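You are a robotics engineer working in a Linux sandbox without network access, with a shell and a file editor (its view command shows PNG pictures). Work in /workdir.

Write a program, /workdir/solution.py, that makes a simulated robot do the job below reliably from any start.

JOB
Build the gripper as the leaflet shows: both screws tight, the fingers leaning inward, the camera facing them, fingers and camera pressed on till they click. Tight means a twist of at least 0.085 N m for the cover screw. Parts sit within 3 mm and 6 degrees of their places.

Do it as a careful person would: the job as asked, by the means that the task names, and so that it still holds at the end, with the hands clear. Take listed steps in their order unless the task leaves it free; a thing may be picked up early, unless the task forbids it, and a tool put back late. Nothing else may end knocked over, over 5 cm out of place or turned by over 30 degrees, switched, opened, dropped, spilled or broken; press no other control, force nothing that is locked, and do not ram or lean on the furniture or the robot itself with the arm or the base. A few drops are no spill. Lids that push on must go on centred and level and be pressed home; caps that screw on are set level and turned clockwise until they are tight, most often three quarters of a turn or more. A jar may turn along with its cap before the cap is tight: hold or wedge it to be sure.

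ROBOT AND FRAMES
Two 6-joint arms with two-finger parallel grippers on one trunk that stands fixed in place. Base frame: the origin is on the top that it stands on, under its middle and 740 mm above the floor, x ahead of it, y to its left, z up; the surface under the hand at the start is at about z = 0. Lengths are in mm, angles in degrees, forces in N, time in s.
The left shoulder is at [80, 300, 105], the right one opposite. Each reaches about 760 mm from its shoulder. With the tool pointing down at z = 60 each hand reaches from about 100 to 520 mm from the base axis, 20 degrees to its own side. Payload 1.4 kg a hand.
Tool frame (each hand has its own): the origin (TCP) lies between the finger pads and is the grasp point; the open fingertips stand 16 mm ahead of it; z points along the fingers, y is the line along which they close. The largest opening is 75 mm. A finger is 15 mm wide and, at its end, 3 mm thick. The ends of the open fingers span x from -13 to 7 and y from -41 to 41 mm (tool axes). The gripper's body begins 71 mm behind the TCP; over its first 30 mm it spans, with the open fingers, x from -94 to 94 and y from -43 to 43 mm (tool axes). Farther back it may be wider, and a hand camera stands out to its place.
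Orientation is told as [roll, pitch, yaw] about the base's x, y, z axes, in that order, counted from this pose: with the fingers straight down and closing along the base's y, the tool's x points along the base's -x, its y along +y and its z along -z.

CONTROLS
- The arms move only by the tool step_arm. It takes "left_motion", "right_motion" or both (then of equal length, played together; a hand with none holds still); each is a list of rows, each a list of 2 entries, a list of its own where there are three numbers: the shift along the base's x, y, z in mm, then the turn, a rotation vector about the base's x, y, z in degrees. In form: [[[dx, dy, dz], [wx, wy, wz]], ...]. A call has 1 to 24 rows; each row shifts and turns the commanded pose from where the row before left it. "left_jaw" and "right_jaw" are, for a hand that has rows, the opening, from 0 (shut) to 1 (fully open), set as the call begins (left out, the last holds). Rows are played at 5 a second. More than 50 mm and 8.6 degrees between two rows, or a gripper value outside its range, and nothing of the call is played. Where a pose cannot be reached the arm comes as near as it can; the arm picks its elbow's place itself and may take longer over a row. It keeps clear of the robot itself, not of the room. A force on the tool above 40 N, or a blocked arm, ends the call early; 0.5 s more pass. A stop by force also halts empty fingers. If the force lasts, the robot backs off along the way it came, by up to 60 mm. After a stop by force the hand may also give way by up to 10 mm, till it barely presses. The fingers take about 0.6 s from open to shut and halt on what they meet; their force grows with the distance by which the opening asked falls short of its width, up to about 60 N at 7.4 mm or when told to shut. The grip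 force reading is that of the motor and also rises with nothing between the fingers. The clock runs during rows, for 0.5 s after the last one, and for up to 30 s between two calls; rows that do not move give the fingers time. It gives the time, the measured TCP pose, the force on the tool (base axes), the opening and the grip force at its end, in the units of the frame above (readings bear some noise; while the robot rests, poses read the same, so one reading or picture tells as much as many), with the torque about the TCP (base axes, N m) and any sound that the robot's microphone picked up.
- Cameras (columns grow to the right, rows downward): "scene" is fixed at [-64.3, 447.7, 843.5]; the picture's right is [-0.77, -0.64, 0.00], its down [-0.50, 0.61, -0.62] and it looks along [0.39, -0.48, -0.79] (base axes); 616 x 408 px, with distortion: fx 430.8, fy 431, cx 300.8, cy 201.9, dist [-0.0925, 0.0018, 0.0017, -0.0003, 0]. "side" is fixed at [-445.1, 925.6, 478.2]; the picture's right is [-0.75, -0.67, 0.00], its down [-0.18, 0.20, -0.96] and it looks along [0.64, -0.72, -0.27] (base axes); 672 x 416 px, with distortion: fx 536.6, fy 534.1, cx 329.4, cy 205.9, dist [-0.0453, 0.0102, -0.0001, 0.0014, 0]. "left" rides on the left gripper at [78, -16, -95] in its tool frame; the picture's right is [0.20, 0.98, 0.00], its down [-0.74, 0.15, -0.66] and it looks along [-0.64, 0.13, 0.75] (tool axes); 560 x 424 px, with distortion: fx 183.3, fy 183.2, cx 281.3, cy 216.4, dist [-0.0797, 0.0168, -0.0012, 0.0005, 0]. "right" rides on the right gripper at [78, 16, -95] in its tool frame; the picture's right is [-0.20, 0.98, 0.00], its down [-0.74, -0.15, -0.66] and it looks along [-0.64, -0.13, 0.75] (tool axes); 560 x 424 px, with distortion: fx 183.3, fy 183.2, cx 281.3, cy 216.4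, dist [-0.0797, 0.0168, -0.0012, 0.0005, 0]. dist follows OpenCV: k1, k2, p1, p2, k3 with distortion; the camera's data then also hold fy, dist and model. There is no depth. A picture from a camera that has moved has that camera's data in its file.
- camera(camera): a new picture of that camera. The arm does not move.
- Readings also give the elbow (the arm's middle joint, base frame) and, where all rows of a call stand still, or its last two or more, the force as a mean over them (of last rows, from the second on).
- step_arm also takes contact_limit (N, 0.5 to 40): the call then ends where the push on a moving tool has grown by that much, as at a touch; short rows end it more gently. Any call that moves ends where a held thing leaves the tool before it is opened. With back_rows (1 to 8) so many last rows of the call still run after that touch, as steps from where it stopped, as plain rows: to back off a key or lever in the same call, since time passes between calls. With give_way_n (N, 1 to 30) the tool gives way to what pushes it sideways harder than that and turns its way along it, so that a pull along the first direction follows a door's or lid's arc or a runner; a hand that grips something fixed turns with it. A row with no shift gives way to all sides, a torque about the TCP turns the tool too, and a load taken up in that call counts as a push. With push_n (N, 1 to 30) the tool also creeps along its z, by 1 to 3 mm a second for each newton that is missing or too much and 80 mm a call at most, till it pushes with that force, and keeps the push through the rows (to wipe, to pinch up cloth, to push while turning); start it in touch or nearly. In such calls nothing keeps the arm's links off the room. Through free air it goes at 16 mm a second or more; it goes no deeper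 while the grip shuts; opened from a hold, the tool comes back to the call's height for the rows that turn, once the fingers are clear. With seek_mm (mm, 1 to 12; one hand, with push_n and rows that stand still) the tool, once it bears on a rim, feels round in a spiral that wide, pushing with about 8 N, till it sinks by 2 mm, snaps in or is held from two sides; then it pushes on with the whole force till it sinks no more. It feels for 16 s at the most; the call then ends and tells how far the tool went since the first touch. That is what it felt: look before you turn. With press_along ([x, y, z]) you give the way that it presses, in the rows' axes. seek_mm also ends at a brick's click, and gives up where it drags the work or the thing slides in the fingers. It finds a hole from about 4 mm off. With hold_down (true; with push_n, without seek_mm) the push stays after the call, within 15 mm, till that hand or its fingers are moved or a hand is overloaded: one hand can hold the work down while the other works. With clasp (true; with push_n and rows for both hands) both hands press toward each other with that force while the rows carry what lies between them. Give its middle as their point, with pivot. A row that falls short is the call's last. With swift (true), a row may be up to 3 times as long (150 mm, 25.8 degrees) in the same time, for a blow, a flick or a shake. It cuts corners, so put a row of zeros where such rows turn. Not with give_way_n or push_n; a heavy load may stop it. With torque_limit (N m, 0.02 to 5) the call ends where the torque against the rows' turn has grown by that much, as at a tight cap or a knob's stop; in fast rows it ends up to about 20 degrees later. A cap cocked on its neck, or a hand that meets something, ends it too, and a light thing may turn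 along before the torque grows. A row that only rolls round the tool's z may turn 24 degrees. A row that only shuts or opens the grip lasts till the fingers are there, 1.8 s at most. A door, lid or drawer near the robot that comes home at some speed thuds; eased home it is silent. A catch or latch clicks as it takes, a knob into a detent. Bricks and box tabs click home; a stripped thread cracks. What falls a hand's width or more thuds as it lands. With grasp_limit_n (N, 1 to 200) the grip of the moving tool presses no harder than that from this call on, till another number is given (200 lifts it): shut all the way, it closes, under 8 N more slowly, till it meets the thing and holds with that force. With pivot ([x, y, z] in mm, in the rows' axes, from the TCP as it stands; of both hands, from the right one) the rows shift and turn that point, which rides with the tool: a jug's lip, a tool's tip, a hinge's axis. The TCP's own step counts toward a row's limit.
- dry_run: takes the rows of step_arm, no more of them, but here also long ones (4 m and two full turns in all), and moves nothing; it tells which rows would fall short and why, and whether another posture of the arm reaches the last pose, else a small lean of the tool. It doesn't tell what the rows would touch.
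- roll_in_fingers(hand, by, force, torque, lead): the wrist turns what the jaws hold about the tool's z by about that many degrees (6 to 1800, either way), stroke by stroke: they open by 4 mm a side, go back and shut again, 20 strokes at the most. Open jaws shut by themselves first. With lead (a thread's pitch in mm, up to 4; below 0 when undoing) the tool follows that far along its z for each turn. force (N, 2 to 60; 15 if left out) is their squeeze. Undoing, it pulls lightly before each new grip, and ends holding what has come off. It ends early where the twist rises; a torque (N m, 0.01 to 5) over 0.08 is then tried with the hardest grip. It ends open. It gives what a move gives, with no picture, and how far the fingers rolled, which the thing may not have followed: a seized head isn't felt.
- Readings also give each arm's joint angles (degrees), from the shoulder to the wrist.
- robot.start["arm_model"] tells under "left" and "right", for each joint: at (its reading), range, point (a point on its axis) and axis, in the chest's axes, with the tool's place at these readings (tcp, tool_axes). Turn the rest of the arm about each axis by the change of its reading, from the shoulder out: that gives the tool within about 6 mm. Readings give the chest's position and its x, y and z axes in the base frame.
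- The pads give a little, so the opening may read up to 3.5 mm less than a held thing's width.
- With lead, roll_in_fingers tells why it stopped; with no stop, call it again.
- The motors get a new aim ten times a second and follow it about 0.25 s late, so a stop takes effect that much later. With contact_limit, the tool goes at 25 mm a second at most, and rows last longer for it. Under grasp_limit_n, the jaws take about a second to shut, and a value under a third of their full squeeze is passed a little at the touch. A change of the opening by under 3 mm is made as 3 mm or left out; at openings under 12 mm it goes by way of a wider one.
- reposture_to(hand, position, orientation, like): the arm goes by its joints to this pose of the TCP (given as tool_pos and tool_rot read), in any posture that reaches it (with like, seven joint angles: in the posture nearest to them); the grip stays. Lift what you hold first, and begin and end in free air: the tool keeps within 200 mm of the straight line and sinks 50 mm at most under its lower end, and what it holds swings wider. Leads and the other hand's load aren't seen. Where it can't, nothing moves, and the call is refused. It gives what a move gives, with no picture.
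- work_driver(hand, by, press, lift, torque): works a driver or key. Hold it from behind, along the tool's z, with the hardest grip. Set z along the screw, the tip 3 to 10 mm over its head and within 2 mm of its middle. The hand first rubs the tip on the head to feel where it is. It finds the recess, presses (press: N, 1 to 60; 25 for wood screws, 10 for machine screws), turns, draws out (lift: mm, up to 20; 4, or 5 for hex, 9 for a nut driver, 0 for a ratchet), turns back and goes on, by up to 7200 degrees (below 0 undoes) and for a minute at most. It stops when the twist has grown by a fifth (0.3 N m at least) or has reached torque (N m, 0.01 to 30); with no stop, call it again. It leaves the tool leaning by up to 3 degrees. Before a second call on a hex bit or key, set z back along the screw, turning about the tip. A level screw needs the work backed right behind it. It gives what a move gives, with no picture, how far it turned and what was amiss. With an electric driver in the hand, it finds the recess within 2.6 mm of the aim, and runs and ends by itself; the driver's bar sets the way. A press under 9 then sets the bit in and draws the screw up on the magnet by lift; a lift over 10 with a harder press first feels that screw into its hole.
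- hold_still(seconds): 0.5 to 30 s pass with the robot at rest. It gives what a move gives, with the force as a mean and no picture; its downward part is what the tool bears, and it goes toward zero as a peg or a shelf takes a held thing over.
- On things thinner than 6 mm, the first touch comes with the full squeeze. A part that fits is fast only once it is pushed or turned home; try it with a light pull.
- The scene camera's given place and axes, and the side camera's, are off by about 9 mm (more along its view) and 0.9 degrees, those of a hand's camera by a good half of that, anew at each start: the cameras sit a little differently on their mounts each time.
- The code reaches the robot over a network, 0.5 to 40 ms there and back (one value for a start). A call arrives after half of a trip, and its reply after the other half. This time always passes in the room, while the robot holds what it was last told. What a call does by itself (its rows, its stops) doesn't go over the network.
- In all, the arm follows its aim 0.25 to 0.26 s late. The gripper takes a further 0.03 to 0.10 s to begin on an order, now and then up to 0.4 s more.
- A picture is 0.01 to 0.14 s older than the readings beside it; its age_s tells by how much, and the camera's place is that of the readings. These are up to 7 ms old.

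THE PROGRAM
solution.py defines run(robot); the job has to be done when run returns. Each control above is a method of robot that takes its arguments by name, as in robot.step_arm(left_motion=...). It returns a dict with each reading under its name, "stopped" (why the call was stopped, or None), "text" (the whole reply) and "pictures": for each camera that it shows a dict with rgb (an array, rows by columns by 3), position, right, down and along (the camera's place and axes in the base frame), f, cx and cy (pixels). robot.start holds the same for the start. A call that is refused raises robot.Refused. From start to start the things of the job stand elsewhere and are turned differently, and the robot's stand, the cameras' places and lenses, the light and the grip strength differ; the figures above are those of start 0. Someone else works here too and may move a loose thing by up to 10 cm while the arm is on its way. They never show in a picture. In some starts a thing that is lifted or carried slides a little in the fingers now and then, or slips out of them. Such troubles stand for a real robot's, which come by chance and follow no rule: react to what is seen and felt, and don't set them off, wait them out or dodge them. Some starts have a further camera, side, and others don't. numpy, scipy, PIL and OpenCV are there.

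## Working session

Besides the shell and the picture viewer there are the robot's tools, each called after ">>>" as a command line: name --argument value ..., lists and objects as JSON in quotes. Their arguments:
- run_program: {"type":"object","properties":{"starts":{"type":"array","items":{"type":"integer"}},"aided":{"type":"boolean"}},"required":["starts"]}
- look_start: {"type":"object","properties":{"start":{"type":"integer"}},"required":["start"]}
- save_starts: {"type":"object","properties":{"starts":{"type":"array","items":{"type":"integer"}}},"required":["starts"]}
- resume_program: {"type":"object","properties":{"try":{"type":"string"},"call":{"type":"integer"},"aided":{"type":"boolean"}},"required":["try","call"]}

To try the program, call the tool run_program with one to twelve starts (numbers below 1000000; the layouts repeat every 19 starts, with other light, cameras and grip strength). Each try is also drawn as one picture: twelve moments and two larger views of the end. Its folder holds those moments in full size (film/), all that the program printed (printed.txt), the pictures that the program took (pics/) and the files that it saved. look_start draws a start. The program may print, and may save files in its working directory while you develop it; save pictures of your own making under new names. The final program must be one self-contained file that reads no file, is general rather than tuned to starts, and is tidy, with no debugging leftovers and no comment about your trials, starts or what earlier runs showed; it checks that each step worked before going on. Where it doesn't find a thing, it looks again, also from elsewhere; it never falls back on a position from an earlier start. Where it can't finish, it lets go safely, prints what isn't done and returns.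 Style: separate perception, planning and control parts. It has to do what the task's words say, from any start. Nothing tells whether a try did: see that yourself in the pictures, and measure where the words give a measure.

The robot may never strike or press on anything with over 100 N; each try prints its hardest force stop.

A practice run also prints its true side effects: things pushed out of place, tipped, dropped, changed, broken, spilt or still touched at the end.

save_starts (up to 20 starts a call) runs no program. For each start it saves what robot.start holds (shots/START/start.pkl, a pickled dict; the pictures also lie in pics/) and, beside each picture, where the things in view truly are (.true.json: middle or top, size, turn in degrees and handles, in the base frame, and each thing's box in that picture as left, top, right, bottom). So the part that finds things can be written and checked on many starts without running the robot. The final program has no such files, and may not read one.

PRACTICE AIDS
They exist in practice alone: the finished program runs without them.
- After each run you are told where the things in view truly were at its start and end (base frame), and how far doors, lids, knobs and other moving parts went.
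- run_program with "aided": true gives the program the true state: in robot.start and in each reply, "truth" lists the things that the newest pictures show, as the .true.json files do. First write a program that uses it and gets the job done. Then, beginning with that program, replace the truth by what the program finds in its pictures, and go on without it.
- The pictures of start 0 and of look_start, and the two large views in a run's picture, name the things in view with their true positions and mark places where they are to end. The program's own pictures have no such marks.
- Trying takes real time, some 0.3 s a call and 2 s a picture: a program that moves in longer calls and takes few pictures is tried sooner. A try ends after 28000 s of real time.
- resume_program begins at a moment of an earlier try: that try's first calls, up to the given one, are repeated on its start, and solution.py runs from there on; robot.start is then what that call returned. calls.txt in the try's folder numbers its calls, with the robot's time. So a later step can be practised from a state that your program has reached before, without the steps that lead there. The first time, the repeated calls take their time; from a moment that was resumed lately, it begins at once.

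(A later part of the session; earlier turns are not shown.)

```bash
cd /workdir; cat src/d_arm.py src/e_vision.py
```

```text
# ----------------------------------------------------------------------------
# Planning: the arms, what they may touch, and their paths
# ----------------------------------------------------------------------------

JOINTS = [0, 1, 3, 4, 5, 6]


def tool_axes(yaw, pitch=0.0, roll=0.0):
    """The tool's axes when it heads along yaw, its fingers swung forward by pitch."""
    return rot([0, 0, yaw]) @ rot([0, -pitch, 0]) @ rot([roll, 0, 0]) @ TOOL_DOWN


class Chain:
    """Forward and inverse kinematics of one arm, for many postures at once."""

    def __init__(self, model, chest):
        self.at = np.array(model["at"])[JOINTS]
        self.low, self.high = np.array(model["range"])[JOINTS].T
        self.low[2] = max(self.low[2], 20.0)
        self.point = apply(chest, np.array(model["point"])[JOINTS])
        self.axis = unit(np.array(model["axis"])[JOINTS]) @ chest[:3, :3].T
        self.tool = chest @ frame(orthonormal(np.array(model["tool_axes"]).T), model["tcp"])
        self.cross = np.array([skew(a) for a in self.axis])
        self.foot = self.point[0] * [1, 1, 0]

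    def links(self, q):
        """Tool poses, and the points and axes of the joints."""
        turn = np.radians(np.atleast_2d(q) - self.at)[..., None, None]
        moves = np.zeros(turn.shape[:2] + (4, 4))
        moves[..., :3, :3] = np.eye(3) + np.sin(turn) * self.cross + (1 - np.cos(turn)) * (self.cross @ self.cross)
        moves[..., :3, 3] = self.point - (moves[..., :3, :3] @ self.point[..., None])[..., 0]
        moves[..., 3, 3] = 1
        for k in range(1, 6):
            moves[:, k] = moves[:, k - 1] @ moves[:, k]
        points = (moves[..., :3, :3] @ self.point[..., None])[..., 0] + moves[..., :3, 3]
        return moves[:, 5] @ self.tool, points, (moves[..., :3, :3] @ self.axis[..., None])[..., 0]

    def pose(self, q):
        return self.links(q)[0][0]

    def guess(self, poses):
        reach = poses[:, :3, 3] - 130 * poses[:, :3, 2] - 44 * poses[:, :3, 0] - self.foot
        bearing = np.degrees(np.arctan2(reach[:, 1], reach[:, 0]))
        heading = np.degrees(np.arctan2(-poses[:, 0, 1], poses[:, 1, 1]))
        q = np.tile([0.0, 15, 90, 55, 90, 0], (len(poses), 1))
        q[:, 0] = bearing * self.axis[0, 2]
        q[:, 5] = wrap(heading - bearing) * self.axis[5, 2]
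        return q

    def solve(self, poses, start=None):
        """Joint angles for the poses, and by how many degrees they keep off their limits."""
        poses = np.asarray(poses).reshape(-1, 4, 4)
        q = self.guess(poses) if start is None else np.array(np.broadcast_to(start, (len(poses), 6)))
        todo = np.arange(len(poses))
        for _ in range(25):
            tool, points, axes = self.links(q[todo])
            turn = np.cross(tool[:, :3, :3], poses[todo, :3, :3], axis=1).sum(2) / 2
            error = np.c_[poses[todo, :3, 3] - tool[:, :3, 3], 200 * turn]
            far = np.abs(error).max(1) > 0.01
            todo = todo[far]
            if not len(todo):
                break
            rows = np.concatenate([np.cross(axes, tool[:, None, :3, 3] - points), 200 * axes], 2)[far]
            step = np.linalg.solve(rows @ rows.transpose(0, 2, 1) + 20 * np.eye(6), rows @ error[far, :, None])
            step = np.degrees(step[..., 0])
            q[todo] += step * np.minimum(1, 25 / np.abs(step).max(1, keepdims=True))
            q[todo] = np.clip(q[todo], self.low - 8, self.high + 8)
        room = np.minimum(q - self.low, self.high - q).min(1)
        room[todo] = -99
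        return q, room


def line_of_balls(a, b, radius, gap):
    count = int(norm(np.subtract(b, a)) / gap) + 2
    return np.c_[np.linspace(a, b, count), np.full(count, radius)]


FINGER_PROFILE = np.array([[15, 4.5, -6, 0, 2.4], [-12, 5.5, -24, 0.8, 5.7], [-35, 5, -46, 2.5, 15],
                           [-54, 4, -74, 3.3, 23], [-63, 4, -95, 3.5, 23.5], [-71, 4, -95, 3.5, 23.5]])


def finger_balls():
    """Balls that fill the finger on the tool's +y side when the jaws are shut."""
    balls = []
    for z in (14, 10, 6, 1, -5, -12, -20, -30, -42, -58):
        front, rear, inner, outer = (np.interp(-z, -FINGER_PROFILE[:, 0], c) for c in FINGER_PROFILE.T[1:])
        r, y = (outer - inner) / 2 + 0.3, (outer + inner) / 2
        balls.append(line_of_balls([front - 0.7 * r, y, z], [rear + 0.7 * r, y, z], r, max(5, 1.7 * r)))
    return np.vstack(balls + [[[-88, 13, -66, 13], [-3, 13, -64, 12]]])


def hand_balls(camera_side):
    lens = np.array([86, 17.5 * camera_side, -104])
    return np.vstack([line_of_balls([x, -36, -85], [x, 36, -85], 17, 30) for x in (-12, -45, -78)]
                     + [line_of_balls([-44, 0, -115], [-44, 0, -175], 31, 35), [[-78, 0, -115, 24], [*lens, 20]],
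                        line_of_balls(lens, [-15, 0, -122], 8, 16)])


class Boxes:
    """Obstacles as boxes, each given by a pose and two opposite corners."""

    def __init__(self, boxes):
        self.into = np.array([inv(pose @ shift(np.add(low, high) / 2)) for pose, low, high in boxes], np.float32)
        self.half = np.array([np.subtract(high, low) / 2 for _, low, high in boxes], np.float32)

    def gap(self, balls):
        """Distance of each ball from the nearest box."""
        centres = balls[..., :3].reshape(-1, 3).astype(np.float32)
        local = (centres @ self.into[:, :3, :3].reshape(-1, 3).T).reshape(len(centres), -1, 3) + self.into[:, :3, 3]
        beyond = np.abs(local) - self.half
        outside = np.maximum(beyond, 0)
        distance = np.sqrt(np.einsum("nbk,nbk->nb", outside, outside)) + np.minimum(beyond.max(2), 0)
        return distance.min(1).reshape(balls.shape[:-1]) - balls[..., 3]


def gap_to_segment(balls, a, b):
    """Distance of balls (postures by balls) from one segment for each posture."""
    span, offset = (b - a)[:, None], balls[..., :3] - a[:, None]
    t = np.clip((offset * span).sum(2) / (span * span).sum(2), 0, 1)
    return norm(offset - t[..., None] * span, axis=2) - balls[..., 3]


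# ----------------------------------------------------------------------------
# Perception: pictures, and shapes laid over them
# ----------------------------------------------------------------------------

def ramp(value, zero, one):
    return np.clip((value - zero) / (one - zero), 0, 1)


def sample(image, pixels):
    flat = pixels.reshape(-1, 2).astype(np.float32)
    rows = np.pad(flat, ((0, -len(flat) % 1000 or 1000), (0, 0))).reshape(-1, 1000, 2)
    values = cv2.remap(image, rows, None, cv2.INTER_LINEAR, borderMode=cv2.BORDER_REPLICATE)
    return values.reshape((-1,) + image.shape[2:])[:len(flat)].reshape(pixels.shape[:-1] + image.shape[2:])


class Picture:
    """One picture of a hand camera, with the postures and openings that go with it."""

    def __init__(self, data, hand, postures, openings):
        self.hand, self.postures, self.openings = hand, postures, openings
        self.rgb = data["rgb"].astype(np.float32)
        self.size = np.array(self.rgb.shape[1::-1])
        self.focal, self.centre = np.array([data["f"], data["fy"]]), np.array([data["cx"], data["cy"]])
        self.distortion = data["dist"]
        self.eye = None
        self.view = None
        self._maps = {}

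    def project(self, points):
        depth = np.maximum(points[..., 2], 1e-3)
        x, y = np.clip(points[..., 0] / depth, -3, 3), np.clip(points[..., 1] / depth, -3, 3)
        k1, k2, p1, p2, k3 = self.distortion
        r2 = x * x + y * y
        gain = 1 + r2 * (k1 + r2 * (k2 + r2 * k3))
        return self.centre + self.focal * np.stack([x * gain + 2 * p1 * x * y + p2 * (r2 + 2 * x * x),
                                                    y * gain + 2 * p2 * x * y + p1 * (r2 + 2 * y * y)], -1)

    def shows(self, points, border=4):
        pixels = self.project(points)
        return (points[..., 2] > 15) & ((pixels > border) & (pixels < self.size - 1 - border)).all(-1)

    def colour(self, colour):
        """How much each pixel looks like that colour; the hand's own body tells what grey is."""
        if colour not in self._maps:
            smooth = cv2.GaussianBlur(self.rgb, (0, 0), 0.7)
            logs = np.log(smooth + 10)
            height, width = logs.shape[:2]
            body = slice(int(0.91 * height), height - 3), slice(int(0.42 * width), int(0.58 * width))
            red, blue = (c - np.median(c[body]) for c in (logs[..., 0] - logs[..., 1], logs[..., 2] - logs[..., 1]))
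            warmth, tint = 1.96 * red - 3.11 * blue, np.abs(0.85 * red + 0.53 * blue)
            wood = ramp(warmth, 0.45, 0.7) * ramp(warmth, 1.9, 1.6) * ramp(tint, 0.1, 0.06)
            level = smooth[..., 1] / np.median(smooth[..., 1][wood > 0.5] if wood.max() > 0.5 else 140)
            wood *= ramp(level, 0.25, 0.35)
            grey = (1 - wood) * ramp(warmth, 1.2, 0.9) * ramp(warmth, -1.0, -0.6) * ramp(tint, 0.22, 0.14)
            maps = {WOOD: wood, DARK: grey * ramp(level, 0.95, 0.7), PALE: grey * ramp(level, 0.35, 0.55),
                    BLUE: ramp(blue, 0.15, 0.3) * ramp(red, -0.05, -0.15),
                    TEAL: ramp(red, -0.15, -0.35) * ramp(blue + 0.2 * red, 0.15, 0.05),
                    GOLD: ramp(blue, -0.36, -0.5) * ramp(red + 0.3 * blue, 0.25, 0.15),
                    ORANGE: ramp(red, 0.3, 0.45) * ramp(blue, -0.2, -0.32) * ramp(red + 0.3 * blue, 0.15, 0.25),
                    RED: ramp(red, 0.3, 0.5) * ramp(blue, -0.32, -0.2)}
            plain = ramp(np.hypot(red, blue), 0.4, 0.3)
            maps[BLACK] = plain * ramp(level + 0.25 * wood, 0.75, 0.5)
            maps[DARK] = np.maximum(maps[DARK], plain * ramp(level, 0.4, 0.3))
            self._maps.update({name: value.astype(np.float32) for name, value in maps.items()})
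        return self._maps[colour]

    def slopes(self):
        """The squared colour gradients xx, xy and yy."""
        if "slopes" not in self._maps:
            smooth = cv2.GaussianBlur(self.rgb, (0, 0), 0.9)
            gx, gy = cv2.Sobel(smooth, -1, 1, 0) / 8, cv2.Sobel(smooth, -1, 0, 1) / 8
            self._maps["slopes"] = np.dstack([(gx * gx).sum(2), (gx * gy).sum(2), (gy * gy).sum(2)])
        return self._maps["slopes"]

    def own_hand(self):
        """The jaws and the palm, each with its pose as this camera sees it."""
        half = self.openings[self.hand] / 2
        return [(jaw, self.eye @ shift([0, side * half, 0])) for side, jaw in JAWS.items()] + [(PALM, self.eye)]

    def clear(self):
        """Where the hand does not stand in the way."""
        if "clear" not in self._maps:
            covered = np.zeros(self.rgb.shape[:2], np.uint8)
            steps = np.linspace(0, 1, 6)[:, None, None, None]
            for shape, pose in self.own_hand():
                corners = apply(pose, shape.corners)
                rims = corners + steps * (np.roll(corners, -1, axis=1) - corners)
                for rim in self.project(rims).transpose(1, 2, 0, 3).reshape(len(corners), -1, 2):
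                    cv2.fillPoly(covered, [np.clip(rim, -4000, 4000).astype(np.int32)], 1)
            self._maps["clear"] = 1 - cv2.dilate(covered, np.ones((7, 7))).astype(np.float32)
        return self._maps["clear"]


class Outline:
    """The edges of a shape that a picture should show, the shape being posed in the camera's axes."""

    def __init__(self, picture, shape, pose, others=(), most=None):
        self.picture, self.shape = picture, shape
        eye = inv(pose)[:3, 3]
        toward = eye - shape.point
        first, second = (toward * shape.first).sum(1) > 0, (toward * shape.second).sum(1) > 0
        k = np.flatnonzero((first != second) | (first & shape.crease))
        stride = 1 if most is None else len(k) // most + 1
        k = k[::stride]
        k = k[picture.shows(apply(pose, shape.point[k]))]
        k = k[~shape.hides(eye, shape.point[k])]
        self.possible = max(len(k), 1)
        for other, its_pose in others:
            k = k[~other.hides(inv(its_pose)[:3, 3], apply(inv(its_pose) @ pose, shape.point[k]), spare=1.2)]
        self.index, self.rim = k, (first != second)[k]
        self.point, self.paint = shape.point[k], shape.paint[k]
        self.outward = (shape.first + shape.second)[k]
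        self.share = stride * shape.length[k] * np.where(shape.soft[k] & ~self.rim, 0.15, 1)
        self.place(pose)

    def place(self, pose):
        self.pose = pose
        self.pixel = self.picture.project(apply(pose, self.point))
        along = self.flow(self.shape.tangent[self.index])
        self.normal = unit(along[:, ::-1] * [-1, 1])
        self.normal *= np.where((self.flow(self.outward) * self.normal).sum(1) < 0, -1, 1)[:, None]
        self.weight = norm(along, axis=1) * self.share

    def flow(self, motion):
        """Pixels moved for a motion of the points, given in the shape's axes."""
        return (self.picture.project(apply(self.pose, self.point + 0.05 * motion)) - self.pixel) / 0.05

    def gradient(self):
        """How a small motion of the shape moves each edge across itself."""
        by_shift = np.stack([(self.flow(axis) * self.normal).sum(1) for axis in np.eye(3)], 1)
        return np.c_[by_shift, np.radians(np.cross(self.point, by_shift))]

    def edge_score(self, moved=0.0):
        xx, xy, yy = np.moveaxis(sample(self.picture.slopes(), self.pixel + moved), -1, 0)
        nx, ny = self.normal.T
        across = np.maximum(xx * nx * nx + 2 * xy * nx * ny + yy * ny * ny, 0)
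        across, lengthwise = np.sqrt(across), np.sqrt(np.maximum(xx + yy - across, 0))
        return ((across - lengthwise) / (across + lengthwise + 8)) @ self.weight / (self.weight.sum() + 5)

    def colour_score(self, moved=0.0, gap=1.5, contrast=1.0):
        """The mean of the right colour just inside the rim, less that just outside."""
        total = 0.0
        for paint in np.unique(self.paint[self.rim]):
            k = self.rim & (self.paint == paint)
            pixels, colour = (self.pixel + moved)[..., k, :], self.picture.colour(paint)
            inside, outside = (sample(colour, pixels + side * gap * self.normal[k]) for side in (-1, 1))
            total = total + (inside - contrast * outside) @ self.weight[k]
        return total / (self.weight[self.rim].sum() + 5)

    def find_edges(self, reach):
        """Distance in pixels to the likeliest edge near each point, and its sharpness."""
        steps = np.arange(-reach - 1, reach + 1.01, 0.5)
        line = self.pixel[:, None] + steps[:, None] * self.normal[:, None]
        beside = 0.7 * (self.normal[:, ::-1] * [1, -1])[:, None]
        profile = sum(cv2.remap(self.picture.rgb, (line + k * beside).astype(np.float32), None, cv2.INTER_CUBIC,
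                                borderMode=cv2.BORDER_REPLICATE) for k in (-1, 0, 1)) / 3
        slope = norm(profile[:, 2:] - profile[:, :-2], axis=2) / np.sqrt(3)
        before, middle, after = slope[:, :-2], slope[:, 1:-1], slope[:, 2:]
        steps = steps[2:-2]
        merit = ((middle >= before) & (middle > after)) * np.sqrt(middle) * np.exp(-(steps / reach) ** 2)
        best = np.arange(len(merit)), merit.argmax(1)
        a, b, c = before[best], middle[best], after[best]
        offset = steps[best[1]] + 0.25 * (a - c) / np.minimum(a - 2 * b + c, -1e-6)
        return np.clip(offset, -reach, reach), (merit[best] > 0) * b * b / (b * b + 36)


@dataclass
class Fit:
    """A shape fitted to a picture: its pose, what the edges tell about it, and how well they agree."""
    pose: np.ndarray
    information: np.ndarray
    pull: np.ndarray
    agreement: float
    score: float
    length: float
    bare: float


EDGE_WEIGHT = 3.0


def best_shift(outline, reach):
    """The pose, moved across the view by up to reach pixels, that suits the picture best."""
    pose = outline.pose
    centre = apply(pose, outline.point).mean(0)
    first = unit(np.cross(EY, centre))
    ways = np.array([first, np.cross(unit(centre), first)]) @ pose[:3, :3]
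    flows = np.array([outline.flow(way) for way in ways])
    scale = norm(flows, axis=2).mean(1)
    steps = np.linspace(-reach, reach, 2 * int(min(reach, 14)) + 1)
    grid = np.stack(np.meshgrid(steps, steps), -1).reshape(-1, 2)
    moved = np.tensordot(grid / scale, flows, 1)
    score = outline.edge_score(moved) + 0.5 * outline.colour_score(moved) - 0.04 * (grid ** 2).sum(1) / reach ** 2
    return pose @ shift(grid[score.argmax()] / scale @ ways)


def fit_shape(picture, shape, expected, doubt, others=(), start=None):
    """Lays a shape on the edges of a picture; doubt is the covariance of its expected pose."""
    pose = expected if start is None else start
    outline = Outline(picture, shape, pose, others, most=250)
    if outline.weight.sum() < 15:
        return None
    slope = outline.gradient()
    reach = 3 * np.sqrt(np.percentile(((slope @ doubt) * slope).sum(1), 75))
    if reach > 2:
        pose = best_shift(outline, min(reach, 28))
    stiffness = np.linalg.inv(doubt + 1e-6 * np.eye(6))
    reaches = [5, 4, 3] * int(reach > 6) + [3, 2.5] * int(reach > 2) + [2, 2, 1.5, 1.5]
    for turn, reach in enumerate(reaches):
        if turn % 3 == 0:
            outline = Outline(picture, shape, pose, others)
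            if outline.weight.sum() < 15:
                return None
        outline.place(pose)
        offset, sharpness = outline.find_edges(reach)
        slope, step, away = outline.gradient(), np.zeros(6), as_step(inv(expected) @ pose)
        for _ in range(4):
            miss = offset - slope @ step
            weight = EDGE_WEIGHT * outline.weight * sharpness / (1 + (miss / (0.3 * reach)) ** 2) ** 2
            information = (slope * weight[:, None]).T @ slope
            step = np.linalg.solve(information + stiffness, slope.T @ (weight * offset) - stiffness @ away)
        pose = pose @ nudge(step)
    miss = offset - slope @ step
    outline.place(pose)
    length = outline.weight.sum()
    agreement = (outline.weight * ramp(sharpness, 0.05, 0.3) * ramp(np.abs(miss), 0.8, 0.4)).sum() / length
    score = outline.edge_score() + 0.5 * outline.colour_score()
    trust = 1 / (1 + weight.sum() / 600)
    return Fit(pose, trust * information, trust * slope.T @ (weight * miss), agreement, score, length,
               len(outline.index) / outline.possible)
```

```bash
cd /workdir; cat src/f_belief.py src/g_scene.py
```

```text
# ----------------------------------------------------------------------------
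# Perception: where the hands, their cameras and the things truly are
# ----------------------------------------------------------------------------

HANDS = ("left", "right")


def read_pose(reading, hand):
    axes = Rotation.from_euler("xyz", reading[hand + "_tool_rot"], degrees=True).as_matrix()
    return frame(axes @ TOOL_DOWN, reading[hand + "_tool_pos"])


def camera_pose(data):
    return frame(orthonormal(np.array([data["right"], data["down"], data["along"]]).T), data["position"])


def spread(*sigmas):
    return np.diag(np.square(np.array(sigmas, float)))


@dataclass(eq=False)
class Thing:
    """Its pose is in the base frame, or in the tool frame while a hand holds it."""
    kind: "Kind"
    pose: np.ndarray
    rows: slice
    hand: str = None
    fitted: bool = False


class Belief:
    """A Kalman filter over the arms' errors, the cameras' mounts and the things' poses.

    An arm's errors are its joints' offsets, their play, and how far they give under weight.
    """
    OFFSET = [1.3, 0.8, 0.8, 2.5, 1.3, 2.0]
    PLAY = [0.15, 0.1, 0.1, 0.2, 0.2, 0.2]
    GIVE = [0.5, 0.5, 0.5]

    def __init__(self, start):
        chest = shift(start["chest position"])
        self.chains = {hand: Chain(start["arm_model"][hand], chest) for hand in HANDS}
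        self.mounts = {hand: inv(read_pose(start, hand)) @ camera_pose(start["pictures"][hand]) for hand in HANDS}
        self.errors = {hand: np.zeros(15) for hand in HANDS}
        self.last = {hand: self.posture(start, hand) for hand in HANDS}
        self.things = []
        self.cov = np.zeros((0, 0))
        self.arm_rows = {hand: self._grow(spread(*self.OFFSET, *self.PLAY, *self.GIVE)) for hand in HANDS}
        self.mount_rows = {hand: self._grow(spread(4, 4, 6, 0.3, 0.3, 0.3)) for hand in HANDS}

    def _grow(self, block):
        size = len(self.cov)
        self.cov = np.pad(self.cov, (0, len(block)))
        self.cov[size:, size:] = block
        return slice(size, len(self.cov))

    def posture(self, reading, hand):
        """The joint angles that give the pose as it is read."""
        angles = np.array(reading[hand + "_joint angles"])[JOINTS]
        return self.chains[hand].solve(read_pose(reading, hand), angles)[0][0]

    def add(self, kind, pose, doubt):
        self.things.append(Thing(kind, pose, self._grow(doubt)))
        return self.things[-1]

    def reset(self, thing, pose, doubt, hand=None):
        self.cov[thing.rows], self.cov[:, thing.rows] = 0, 0
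        self.cov[thing.rows, thing.rows] = doubt
        thing.pose, thing.hand = pose, hand

    def loosen(self, thing, doubt):
        self.cov[thing.rows, thing.rows] += doubt

    def moved(self, hand, posture):
        """Lets the play of the joints fade as the arm moves on."""
        kept = np.exp(-np.abs(posture - self.last[hand]) / 3 - norm(posture - self.last[hand]) / 60)
        rows = np.arange(6, 12) + self.arm_rows[hand].start
        self.errors[hand][6:12] *= kept
        self.cov[rows] *= kept[:, None]
        self.cov[:, rows] *= kept
        self.cov[rows, rows] += (1 - kept ** 2) * np.square(self.PLAY)
        self.last[hand] = posture

    def _bending(self, hand, posture):
        """How each of the arm's errors turns each joint."""
        tool, points, _ = self.chains[hand].links(posture)
        reach = norm(np.vstack([points[0, 1:4], tool[0, :3, 3] - 90 * tool[0, :3, 2]]) * [1, 1, 0]
                     - self.chains[hand].foot, axis=1)
        give = np.zeros((6, 3))
        give[[1, 2, 3], [0, 1, 2]] = (reach[3] - reach[:3]) / [400, 300, 100] - [0.8, 0.9, 0.5]
        return np.hstack([np.eye(6), np.eye(6), give])

    def joint_error(self, hand, posture):
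        return self._bending(hand, posture) @ self.errors[hand]

    def tool(self, hand, posture):
        """The tool's true pose, and how that depends on what the filter holds."""
        bending = self._bending(hand, posture)
        (tool,), (points,), (axes,) = self.chains[hand].links(posture + bending @ self.errors[hand])
        by_joint = np.c_[np.radians(np.cross(axes, tool[:3, 3] - points)) @ tool[:3, :3], axes @ tool[:3, :3]].T
        slope = np.zeros((6, len(self.cov)))
        slope[:, self.arm_rows[hand]] = by_joint @ bending
        return tool, slope

    def camera(self, hand, posture):
        tool, slope = self.tool(hand, posture)
        slope = adjoint(inv(self.mounts[hand])) @ slope
        slope[:, self.mount_rows[hand]] += np.eye(6)
        return tool @ self.mounts[hand], slope

    def located(self, thing, postures):
        pose, slope = thing.pose, np.zeros((6, len(self.cov)))
        if thing.hand:
            tool, slope = self.tool(thing.hand, postures[thing.hand])
            pose, slope = tool @ thing.pose, adjoint(inv(thing.pose)) @ slope
        slope[:, thing.rows] += np.eye(6)
        return pose, slope

    def seen(self, thing, picture):
        """The thing's pose in the camera's axes."""
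        camera, by_camera = self.camera(picture.hand, picture.postures[picture.hand])
        pose, slope = self.located(thing, picture.postures)
        pose = inv(camera) @ pose
        return pose, slope - adjoint(inv(pose)) @ by_camera

    def seen_hand(self, hand):
        slope = np.zeros((6, len(self.cov)))
        slope[:, self.mount_rows[hand]] = -adjoint(self.mounts[hand])
        return inv(self.mounts[hand]), slope

    def aim(self, picture):
        """Tells a picture where it was taken from."""
        picture.eye = inv(self.mounts[picture.hand])
        picture.view = inv(self.camera(picture.hand, picture.postures[picture.hand])[0])

    def _apply(self, step):
        for hand in HANDS:
            self.errors[hand] = self.errors[hand] + step[self.arm_rows[hand]]
            self.mounts[hand] = self.mounts[hand] @ nudge(step[self.mount_rows[hand]])
        for thing in self.things:
            thing.pose = thing.pose @ nudge(step[thing.rows])

    def absorb(self, predict, pose, information, pull=np.zeros(6)):
        """Takes in a measured pose; predict gives the expected one and its slope."""
        total = np.zeros(len(self.cov))
        for _ in range(2):
            expected, slope = predict()
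            link = self.cov @ slope.T
            gain = link @ np.linalg.inv(np.eye(6) + information @ slope @ link)
            step = gain @ (pull + information @ (as_step(inv(expected) @ pose) + slope @ total))
            self._apply(step - total)
            total = step
        self.cov -= gain @ information @ link.T
        self.cov = (self.cov + self.cov.T) / 2

    def surprise(self, predict, pose, information):
        """By how many standard deviations a measured pose misses the expected one."""
        expected, slope = predict()
        miss = as_step(inv(expected) @ pose)
        return np.sqrt(miss @ np.linalg.solve(np.eye(6) + information @ slope @ self.cov @ slope.T, information @ miss))


# ----------------------------------------------------------------------------
# Perception: finding and following the things on the table
# ----------------------------------------------------------------------------

CELL = 3.0
TABLE = np.stack(np.meshgrid(np.arange(-150, 720, CELL), np.arange(-620, 620, CELL), indexing="ij"), -1)


def on_table(picture, height):
    """The pixels of the table's cells at that height, and how well the picture shows each."""
    points = apply(picture.view, np.dstack([TABLE, np.full(TABLE.shape[:2], height)])).astype(np.float32)
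    pixels, distance = picture.project(points).astype(np.float32), norm(points, axis=2)
    steepness = (inv(picture.view)[2, 3] - height) / distance
    weight = cv2.remap(picture.clear(), pixels, None, cv2.INTER_NEAREST) * (points[..., 2] > 30)
    return pixels, weight * ramp(steepness, 0.25, 0.6) * np.minimum(1, (280 / distance) ** 2)


def colour_share(pictures, colour, height):
    """For each cell of the table, the share of the views that see that colour there."""
    votes, total = 0, 0.05
    for picture in pictures:
        pixels, weight = on_table(picture, height)
        found, wood = (cv2.remap(picture.colour(c), pixels, None, cv2.INTER_LINEAR) for c in (colour, WOOD))
        votes = votes + weight * found
        total = total + weight * (0.2 + 0.8 * np.minimum(found + wood, 1))
    return (votes / total).astype(np.float32)


def blurred(cells, radius):
    return cv2.GaussianBlur(cells, (0, 0), max(radius / CELL, 0.5))


def turns_of(kind, step):
    return np.arange(0, kind.period, step) if kind.period else [0.0]


class Scene:
    """What is known of the table, and the ways of learning more from pictures."""

    def __init__(self, start):
        self.belief = Belief(start)
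        self.pictures = []

    def all(self, kind):
        return [thing for thing in self.belief.things if thing.kind is kind]

    def occluders(self, picture, but=None):
        found = picture.own_hand()
        for thing in self.belief.things:
            if thing is not but:
                found.append((thing.kind.shape, self.belief.seen(thing, picture)[0]))
        return found

    def see_own_hand(self, picture):
        """Learns how the camera sits on the hand from the fingers that it shows."""
        predict = partial(self.belief.seen_hand, picture.hand)
        expected, slope = predict()
        jaws = Shape.joined([(jaw, shift([0, side * picture.openings[picture.hand] / 2, 0]))
                             for side, jaw in JAWS.items()]).finish(1.5)
        doubt = slope @ self.belief.cov @ slope.T
        starts = [shift([0, 0, depth * np.sqrt(doubt[0, 0] / 25)]) @ expected for depth in (0, -8, 8)]
        fits = [fit_shape(picture, jaws, expected, doubt, [(PALM, start)], start) for start in starts]
        fit = max(filter(None, fits), key=lambda fit: fit.agreement, default=None)
        if fit and fit.agreement > 0.6:
            self.belief.absorb(predict, fit.pose, fit.information, fit.pull)
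        self.belief.aim(picture)
        return fit

    def follow(self, thing, picture, start=None):
        """Takes in what a picture tells of a thing, if it shows it about where it should be."""
        self.belief.moved(picture.hand, picture.postures[picture.hand])
        self.belief.aim(picture)
        predict = partial(self.belief.seen, thing, picture)
        expected, slope = predict()
        fit = fit_shape(picture, thing.kind.shape, expected, slope @ self.belief.cov @ slope.T,
                        self.occluders(picture, thing), start)
        if not fit or fit.agreement < 0.65 or fit.score < 0.2 or fit.bare < 0.3:
            return None
        if self.belief.surprise(predict, fit.pose, fit.information) > 6:
            return None
        self.belief.absorb(predict, fit.pose, fit.information, fit.pull)
        self.belief.aim(picture)
        return fit

    def seeds(self, kind, pictures, floor):
        """Places on the table that have this kind's colour and about its size."""
        size = kind.shape.high - kind.shape.low
        radius = np.sqrt(size[0] * size[1]) / 2
        share = colour_share(pictures, kind.colour, min(0.6 * size[2], 15) if radius < 25 else 4)
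        merit = blurred(share, 0.55 * radius) - blurred(share, 1.2 * radius + 6)
        merit *= ramp(blurred(floor, radius + 10), 0.1, 0.3)
        peaks = (merit == cv2.dilate(merit, np.ones((7, 7)))) & (merit > 0.07)
        return TABLE[peaks][np.argsort(-merit[peaks])]

    def views_of(self, point, colour, pictures, count=3):
        """The pictures that show that colour at that point best, from different sides."""
        choices = []
        for picture in pictures:
            seen = apply(picture.view, point)
            pixel = picture.project(seen)
            if picture.shows(seen, 12):
                around = pixel + np.mgrid[-4:5, -4:5].reshape(2, -1).T
                shown = sample(picture.clear(), around).mean() * min(1, 0.1 + 8 * sample(picture.colour(colour), around).mean())
                toward = unit(inv(picture.view)[:3, 3] - point)
                choices.append([shown * ramp(toward[2], 0.2, 0.5) / norm(seen), toward, picture])
        chosen = []
        while len(chosen) < count and choices:
            merit, toward, picture = choices.pop(int(np.argmax([choice[0] for choice in choices])))
            if merit < 1 / 900:
                break
            chosen.append(picture)
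            for choice in choices:
                choice[0] *= 0.6 + 0.4 * ramp(norm(choice[1] - toward), 0, 0.6)
        return chosen

    def guesses(self, kind, poses, reach, views, others):
        """Each of the poses slid over the table to where it suits the views best, the best first."""
        step = max(1.2, reach / 8)
        steps = np.arange(-int(reach / step), int(reach / step) + 1) * step
        grid = np.stack(np.meshgrid(steps, steps, indexing="ij"), -1)
        found = []
        for pose in poses:
            total = 0
            for picture in views:
                outline = Outline(picture, kind.shape, picture.view @ pose, others[picture], most=120)
                moved = np.tensordot(grid, [outline.flow(pose[k, :3]) for k in (0, 1)], 1)
                gap = max(1.3, step * picture.focal[0] / norm(outline.pose[:3, 3]))
                score = outline.colour_score(moved, gap) + (outline.edge_score(moved) if step < 2 else 0)
                total = total + (score + cv2.dilate(score, np.ones((3, 3)))) / 2
            best = np.unravel_index(total.argmax(), total.shape)
            found.append((total[best] / len(views), shift([*grid[best], 0]) @ pose))
        return sorted(found, key=lambda guess: -guess[0])

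    def mark_score(self, kind, pose, picture):
        eye, total = inv(pose)[:3, 3], 0.0
        for place, normal, colour in kind.marks:
            if unit(eye - place) @ normal > 0.2:
                total += sample(picture.colour(colour), picture.project(apply(pose, [place])))[0] - 0.15
        return 0.3 * total / max(len(kind.marks), 1)

    def judge(self, kind, pose, views, others, doubt):
        """Fits a guess in each view; gives its merit and the mean of the fitted poses."""
        fits = [(picture, fit_shape(picture, kind.shape, picture.view @ pose, doubt, others[picture])) for picture in views]
        fits = [(picture, fit) for picture, fit in fits if fit]
        if not fits:
            return 0.0, pose
        merits = np.array([fit.agreement * fit.score + self.mark_score(kind, fit.pose, picture) for picture, fit in fits])
        weights = np.array([fit.bare for _, fit in fits])
        steps = [as_step(inv(picture.view @ pose) @ fit.pose) for picture, fit in fits]
        step = np.average(steps, 0, np.maximum(merits * weights, 1e-3) ** 2)
        up = pose[2, :3]
        step = np.r_[step[:3] - up * (step[:3] @ up), up * (step[3:] @ up)]
        return merits @ weights / (weights.sum() + 0.3), pose @ nudge(step)

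    def identify(self, kind, place, pictures, height=0.0, but=None):
        """The likeliest pose of such a thing standing near that place, and its merit."""
        shape, large = kind.shape, kind.shape.radius > 60
        views = self.views_of(np.array([*place, height + min(shape.middle[2], 14)]), kind.colour, pictures)
        if not views:
            return 0.0, None
        others = {picture: self.occluders(picture, but) for picture in views}
        poses = [upright(*place, height, turn) @ shift(-shape.middle * [1, 1, 0])
                 for turn in turns_of(kind, 7.5 if large or kind is PINION else 15)]
        guesses = self.guesses(kind, poses, 30 if large else 4 + 0.25 * shape.radius, views, others)
        doubt = spread(6, 6, 5, 1.2, 1.2, 4) if large else spread(1.5, 1.5, 1.5, 0.5, 0.5, 6)
        chosen = []
        for score, pose in guesses:
            if len(chosen) < 3 and score > max(0.08, 0.7 * guesses[0][0]) and all(
                    abs(wrap(yaw_of(pose) - yaw_of(other), kind.period)) > 20 for other in chosen):
                chosen.append(pose)
        return max((self.judge(kind, pose, views, others, doubt) for pose in chosen),
                   key=lambda result: result[0], default=(0.0, None))

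    def locate_housing(self):
        """Finds the housing in each hand's pictures, which also tells how each arm errs."""
        for hand in HANDS:
            pictures = [picture for picture in self.pictures if picture.hand == hand]
            seeds = self.seeds(HOUSING, pictures, colour_share(pictures, WOOD, 0))[:3]
            merit, pose = max((self.identify(HOUSING, seed, pictures) for seed in seeds),
                              key=lambda result: result[0], default=(0, None))
            if merit < 0.3:
                return False
            housing = (self.all(HOUSING) or [self.belief.add(HOUSING, pose, spread(20, 20, 0.05, 0.02, 0.02, 5))])[0]
            starts = [(picture, picture.view @ pose) for picture in self.views_of(pose[:3, 3] + 30 * EZ, PALE, pictures)]
            fits = [fit_shape(picture, HOUSING.shape, start, spread(8, 8, 8, 2, 2, 3), picture.own_hand())
                    for picture, start in starts]
            ranked = sorted((-fit.agreement, k) for k, fit in enumerate(fits) if fit)
            if not any(self.follow(housing, starts[k][0], fits[k].pose) for _, k in ranked):
                return False
            for picture in sorted(pictures, key=lambda picture: norm(apply(picture.view, pose[:3, 3]))):
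                self.follow(housing, picture)
        for picture in self.pictures:
            self.belief.aim(picture)
        return True

    def taken(self, point, margin=3):
        """Whether a point lies in a known thing on the table."""
        boxes = [(thing.pose, *corners) for thing in self.belief.things if not thing.hand for corners in thing.kind.boxes]
        return Boxes(boxes).gap(np.array([[*point, margin]]))[0] < 0

    def ground(self, place):
        """The height of what a thing would stand on there."""
        x, y, _ = apply(inv(self.all(HOUSING)[0].pose), [*place, 0])
        return 8.0 if abs(x) < 80 and abs(y - 9) < 61 else 0.0

    def search(self, kind, pictures):
        """Adds the things of this kind that the pictures show and that are not yet known."""
        floor = colour_share(pictures, WOOD, 0)
        if kind is SCREW:
            floor[norm(TABLE - self.all(HOUSING)[0].pose[:2, 3], axis=2) < 100] = 1
        seeds = [seed for seed in self.seeds(kind, pictures, floor) if not self.taken([*seed, self.ground(seed) + 3])]
        found = [self.identify(kind, seed, pictures, self.ground(seed)) for seed in seeds[:5 + kind.count]]
        self.debug = [(round(m, 2), None if p is None else p[:2, 3].round().tolist()) for m, p in found]
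        for merit, pose in sorted(found, key=lambda result: -result[0]):
            if merit > 0.2 and len(self.all(kind)) < kind.count and not self.taken(apply(pose, kind.boxes[0].mean(0)), 0):
                thing = self.belief.add(kind, pose, spread(3, 3, 0.1, 0.1, 0.1, 5))
                for picture in self.views_of(apply(pose, kind.boxes[0].mean(0)), kind.colour, pictures, 4):
                    self.follow(thing, picture)
```

```bash
cd /workdir; cat dev/env.py dev/exp.py dev/ts.py dev/ts2.py solution.py dev/mont.py; cat dev/batch2.py
```

```text
import glob as _g
for _f in sorted(_g.glob('/workdir/src/*.py')): exec(compile(open(_f).read(),_f,'exec'))
import pickle
np.set_printoptions(suppress=True,linewidth=170,precision=2)
import json
TRUE_NAME={'motor':'gripper motor','pinion':'drive pinion','toothed slide':'toothed slide','finger':'gripper finger','fingertip':'fingertip','screw':'cover screw','camera':'wrist camera','cover':'slotted cover','camera post':'camera post','tool holder':'tool holder'}
def true_pose(kind,t):
    return upright(*t['centre'][:2],t['foot_top_z'][0],t['yaw'])@shift(-kind.shape.middle*[1,1,0])
def all_truth(D):
    T={}
    for L in [D['start'].get('truth')]+[e.get('truth') for e in D['log']]:
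        for t in L or []: T[(t['name'],tuple(t['centre']))]=t
    return list(T.values())
"experiment helpers on top of the src modules"
exec(open('/workdir/src/a_geometry.py').read()); exec(open('/workdir/src/d_arm.py').read())
from lib0 import Bot,campose,project,pose as toolpose
import pickle
FB=finger_balls()
class Bot2(Bot):
    def __init__(s,robot,boxes):
        super().__init__(robot); st=robot.start
        s.ch={h:Chain(st['arm_model'][h],shift(st['chest position'])) for h in('left','right')}
        s.boxes=Boxes(boxes+[(np.eye(4),[-900,-900,-50],[900,900,0]),(np.eye(4),[-60,-55,0],[70,55,600]),(np.eye(4),[-900,-900,0],[900,-560,900])])
    def balls(s,h,q,op=75):
        T,P,A=s.ch[h].links(q); f=FB+[0,op/2,0,0]
        B=np.vstack([f,f*[1,-1,1,1],hand_balls(-1 if h=='left' else 1)])
        W=np.concatenate([B[:,:3]@T[:,:3,:3].transpose(0,2,1)+T[:,None,:3,3],np.broadcast_to(B[:,3:],(len(T),len(B),1))],2)
        arm=np.stack([P[:,2]+(P[:,3]-P[:,2])*t for t in(0,.2,.4,.6,.8,1)]+[P[:,4]],1)
        return W,np.concatenate([arm,np.full(arm.shape[:2]+(1,),42.)],2),P
    def clear(s,h,q):
        W,arm,P=s.balls(h,q); g=s.boxes.gap(np.concatenate([W,arm],1)).min(1)
        foot=np.broadcast_to(s.ch[h].foot,P[:,1].shape)
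        g=np.minimum(g,gap_to_segment(W,foot,P[:,1]).min(1)-50); g=np.minimum(g,gap_to_segment(W,P[:,1],P[:,2]).min(1)-42)
        return g
    def free(s,h,a,b,m):
        n=int(np.abs(a-b).max()/2)+2; g=s.clear(h,np.linspace(a,b,n)); return g.min()>min(m,g[0]-.5)
    def travel(s,h,q1,m=20,rest=2):
        K=s.ch[h]; q0=K.solve(s.cmd[h],s.q(h))[0][0]
        def up(q,k): return np.clip(q-[0,k,k*.5,0,0,0],K.low+3,K.high-3)
        for k in (0,8,16,25,35,50):
            W=[q0,q1] if k==0 else [q0,up(q0,k),up(q1,k),q1]
            if all(s.free(h,a,c,m) for a,c in zip(W,W[1:])): break
        else: print('no path'); return False
        Ts=[s.cmd[h]]
        for a,c in zip(W,W[1:]): Ts+=list(K.links(np.linspace(a,c,int(np.abs(c-a).max()/5)+2)[1:])[0])
        rows=[x for a,c in zip(Ts,Ts[1:]) for x in s.rows(a,c,45,8.5)]+[[[0,0,0],[0,0,0]]]*rest
        while rows:
            s.r=s.robot.step_arm(**{h+'_motion':rows[:24]}); rows=rows[24:]
            if s.r['stopped'] or any('reach' in k for k in s.r): print('STOP',s.r['stopped'],[v for k,v in s.r.items() if 'reach' in k]); s.cmd[h]=s.pose(h); return False
        s.cmd[h]=Ts[-1]; return True
    def views(s,h,P,n,dist=(90,170),N=1500,seed=0,m=25,pitch=(-10,50),roll=25,dirs=((-.8,.8),(-.75,-.2))):
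        rng=np.random.default_rng(seed); K=s.ch[h]; P=np.array(P,float); az=np.degrees(np.arctan2(*(P-K.foot)[1::-1])); Ts=[];DD=[]
        for i in range(N):
            R=tool_axes(az+rng.uniform(-115,115),rng.uniform(*pitch),rng.uniform(-roll,roll)); d=unit([rng.uniform(*dirs[0]),rng.uniform(*dirs[1]),1]); D=rng.uniform(*dist)
            Ts.append(frame(R,P-R@apply(s.X[h],d*D))); DD.append(D)
        Ts=np.array(Ts); q,room=K.solve(Ts); ok=np.nonzero(room>4)[0]; ok=ok[s.clear(h,q[ok])>m]
        v=unit((Ts@s.X[h])[ok,:3,3]-P); sel=[]
        for i in range(min(n,len(ok))):
            sc=(np.min([norm(v-v[j],axis=1) for j in sel],0) if sel else 0)-np.array(DD)[ok]/400; sc[sel]=-9; sel.append(int(np.argmax(sc)))
        return sorted(q[ok[sel]],key=lambda a:a[5])
def truth_boxes(truth):
    return [(upright(*t['centre'],t['yaw']),-np.array(t['size'])/2,np.array(t['size'])/2) for t in truth if t['name']!='leaflet']
from env import *
import sys,time
from mont import montage
def scene_of(run):
    D=pickle.load(open(f'/workdir/runs/{run}/log.pkl','rb')); st=D['start']; S=Scene(st); B=S.belief
    mk=lambda r,pic,h: Picture(pic,h,{k:B.posture(r,k) for k in HANDS},{k:r[k+'_opening'] for k in HANDS})
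    S.pictures=[mk(st,st['pictures'][h],h) for h in HANDS]+[mk(e['r'],e['pic'],e['cam']) for e in D['log'] if e['tag']=='survey']
    for p in S.pictures[:2]: B.aim(p); f=S.see_own_hand(p); print('hand',round(f.agreement,2),end=' ')
    for p in S.pictures: B.aim(p)
    return S,D
if __name__=='__main__':
  for run in sys.argv[1:]:
    t=time.time(); S,D=scene_of(run); B=S.belief
    floor=colour_share(S.pictures,WOOD,0); print(time.time()-t)
    for kind in (HOUSING,):
        seeds=S.seeds(kind,S.pictures,floor); print(seeds[:4].tolist(),time.time()-t)
        R=[S.identify(kind,s,S.pictures) for s in seeds[:3]]
        for m,p in R: print(round(m,2),None if p is None else (p[:3,3],yaw_of(p)))
        H=B.add(kind,max(R,key=lambda r:r[0])[1],spread(15,15,.05,.02,.02,4))
    print(time.time()-t)
    for p in sorted(S.pictures,key=lambda p:norm(B.seen(H,p)[0][:3,3])):
        B.moved(p.hand,p.postures[p.hand]); f=S.measure(H,p)
        if f: print(p.hand,f'agree {f.agreement:.2f} score {f.score:.2f} len {f.length:.0f} bare {f.bare:.2f} surprise {B.surprise(partial(B.seen,H,p),f.pose,f.information):.1f}',as_step(inv(B.seen(H,p)[0])@f.pose),S.follow(H,p) is not None)
    print(H.pose[:3,3],yaw_of(H.pose),B.errors,time.time()-t)
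from ts import *
for run in sys.argv[1:]:
    t=time.time(); S,D=scene_of(run); B=S.belief; TR=all_truth(D)
    print(run,S.locate_housing(),S.all(HOUSING)[0].pose[:2,3],round(yaw_of(S.all(HOUSING)[0].pose),1),round(time.time()-t,1))
    for kind in (HOLDER,COVER,RACK,CAMERA,TIP,PINION,MOTOR,FINGER,SCREW):
        t=time.time(); S.search(kind,S.pictures); out=[]
        for th in S.all(kind):
            P=min((true_pose(kind,t) for t in TR if t['name']==TRUE_NAME[kind.name]),key=lambda P:norm(P[:3,3]-th.pose[:3,3]))
            out.append(f"{(th.pose-P)[:3,3].round(1)} {wrap(yaw_of(th.pose)-yaw_of(P),kind.period or 1e-9):.1f}")
        print(f'  {kind.name:14}',*out,'|',[float(d[0]) for d in S.debug],round(time.time()-t,1))
    print({h:B.errors[h][[0,1,2,3,4,5,12,13,14]] for h in HANDS})
import sys,time; sys.path.insert(0,'/workdir/dev')
from exp import *
A=[-7.7,98.2,81.5,90]; B=[7.9,82.6,79.5,90]; C=[16.9,69.6,75.5,90]
SURVEY=[(B,5,0),(C,20,-85),(C,25,100),(B,50,50),(B,50,-40),(A,55,105),(A,30,0),(A,-10,-100),(A,-10,60),(A,-30,0)]
def run(robot):
    t=time.time(); b=Bot2(robot,[])
    z=[[[0,0,0],[0,0,0]]]
    b.r=robot.step_arm(left_motion=[[[-12,0,14],[0,-2,0]]]*4,right_motion=[[[-12,0,14],[0,-2,0]]]*4,left_jaw=.13,right_jaw=.13)
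    for h in b.cmd: b.cmd[h]=frame(rot([0,-8,0])@b.cmd[h][:3,:3],b.cmd[h][:3,3]+[-48,0,56])
    b.travel('right',np.array([-15,*A,0]))
    for h in('left','right'):
        for P,j1,j7 in SURVEY:
            b.travel(h,np.array([j1,*P,j7])); b.pic(h,'survey'); b.log[-1]['cmd']=b.cmd[h].copy()
    b.pic('scene','scene'); b.save(); print('real',time.time()-t,'sim',b.r['time_s'])
import sys
from lib0 import *
def montage(ims,cols,out='/tmp/a.png'):
    h=max(i.shape[0] for i in ims); w=max(i.shape[1] for i in ims); rows=-(-len(ims)//cols)
    W=np.zeros((rows*h,cols*w,3),np.uint8)
    for k,i in enumerate(ims): W[k//cols*h:k//cols*h+i.shape[0],k%cols*w:k%cols*w+i.shape[1]]=i
    cv2.imwrite(out,W[...,::-1])
def upright(pic,P,half,size,T=None,gain=1.):
    "virtual level camera aimed at P"
    T=campose(pic) if T is None else T
    z=np.array(P,float)-T[:3,3]; D=np.linalg.norm(z); z/=D; x=np.cross(z,[0,0,1]); x/=np.linalg.norm(x); y=np.cross(z,x)
    g=(np.arange(size)-size/2+.5)/(size/2)*half/D
    d=z+g[None,:,None]*x+g[:,None,None]*y
    uv=project(pic,d@T[:3,:3]).astype(np.float32)
    im=cv2.remap(pic['rgb'],uv[...,0],uv[...,1],cv2.INTER_LANCZOS4)
    if gain!=1: im=(255*(im/255.)**(1/gain)).astype(np.uint8)
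    return im
if __name__=='__main__':
    run,tag,half,size,cols=sys.argv[1],sys.argv[2],float(sys.argv[3]),int(sys.argv[4]),int(sys.argv[5])
    gain=float(sys.argv[6]) if len(sys.argv)>6 else 1
    D=pickle.load(open(f'/workdir/runs/{run}/log.pkl','rb')); ims=[]
    for i,e in enumerate(D['log']):
        if e['tag'] not in tag.split(','): continue
        T=campose(e['pic'])
        if e['tag']=='housing': P=[398,114,35]
        else:
            c=[t['centre'] for t in D['start']['truth'] if t['name']==e['tag']]
            P=min(c,key=lambda p:np.linalg.norm(p-T[:3,3]))
        im=upright(e['pic'],P,half,size,gain=gain).copy()
        cv2.putText(im,f"{i} d{np.linalg.norm(P-T[:3,3]):.0f}",(3,14),0,.5,(255,255,0),1); ims.append(im)
    montage(ims,cols)
from batch import *
BL['base']=(6,[8,8,8,1,1,1])
for run in sys.argv[1:]:
    D=pickle.load(open(f'/tmp/meas_{run}.pkl','rb')); print(run)
    pl=(.1,.04,.04,.08,.08,.08)
    solve(D,['off','base'],pl,True)
    for extra in(['give'],['gain'],['back'],['tool'],['link'],['back','give']): solve(D,['off','base']+extra,pl,False)
    solve(D,['off','base','back','give'],pl,True)
```

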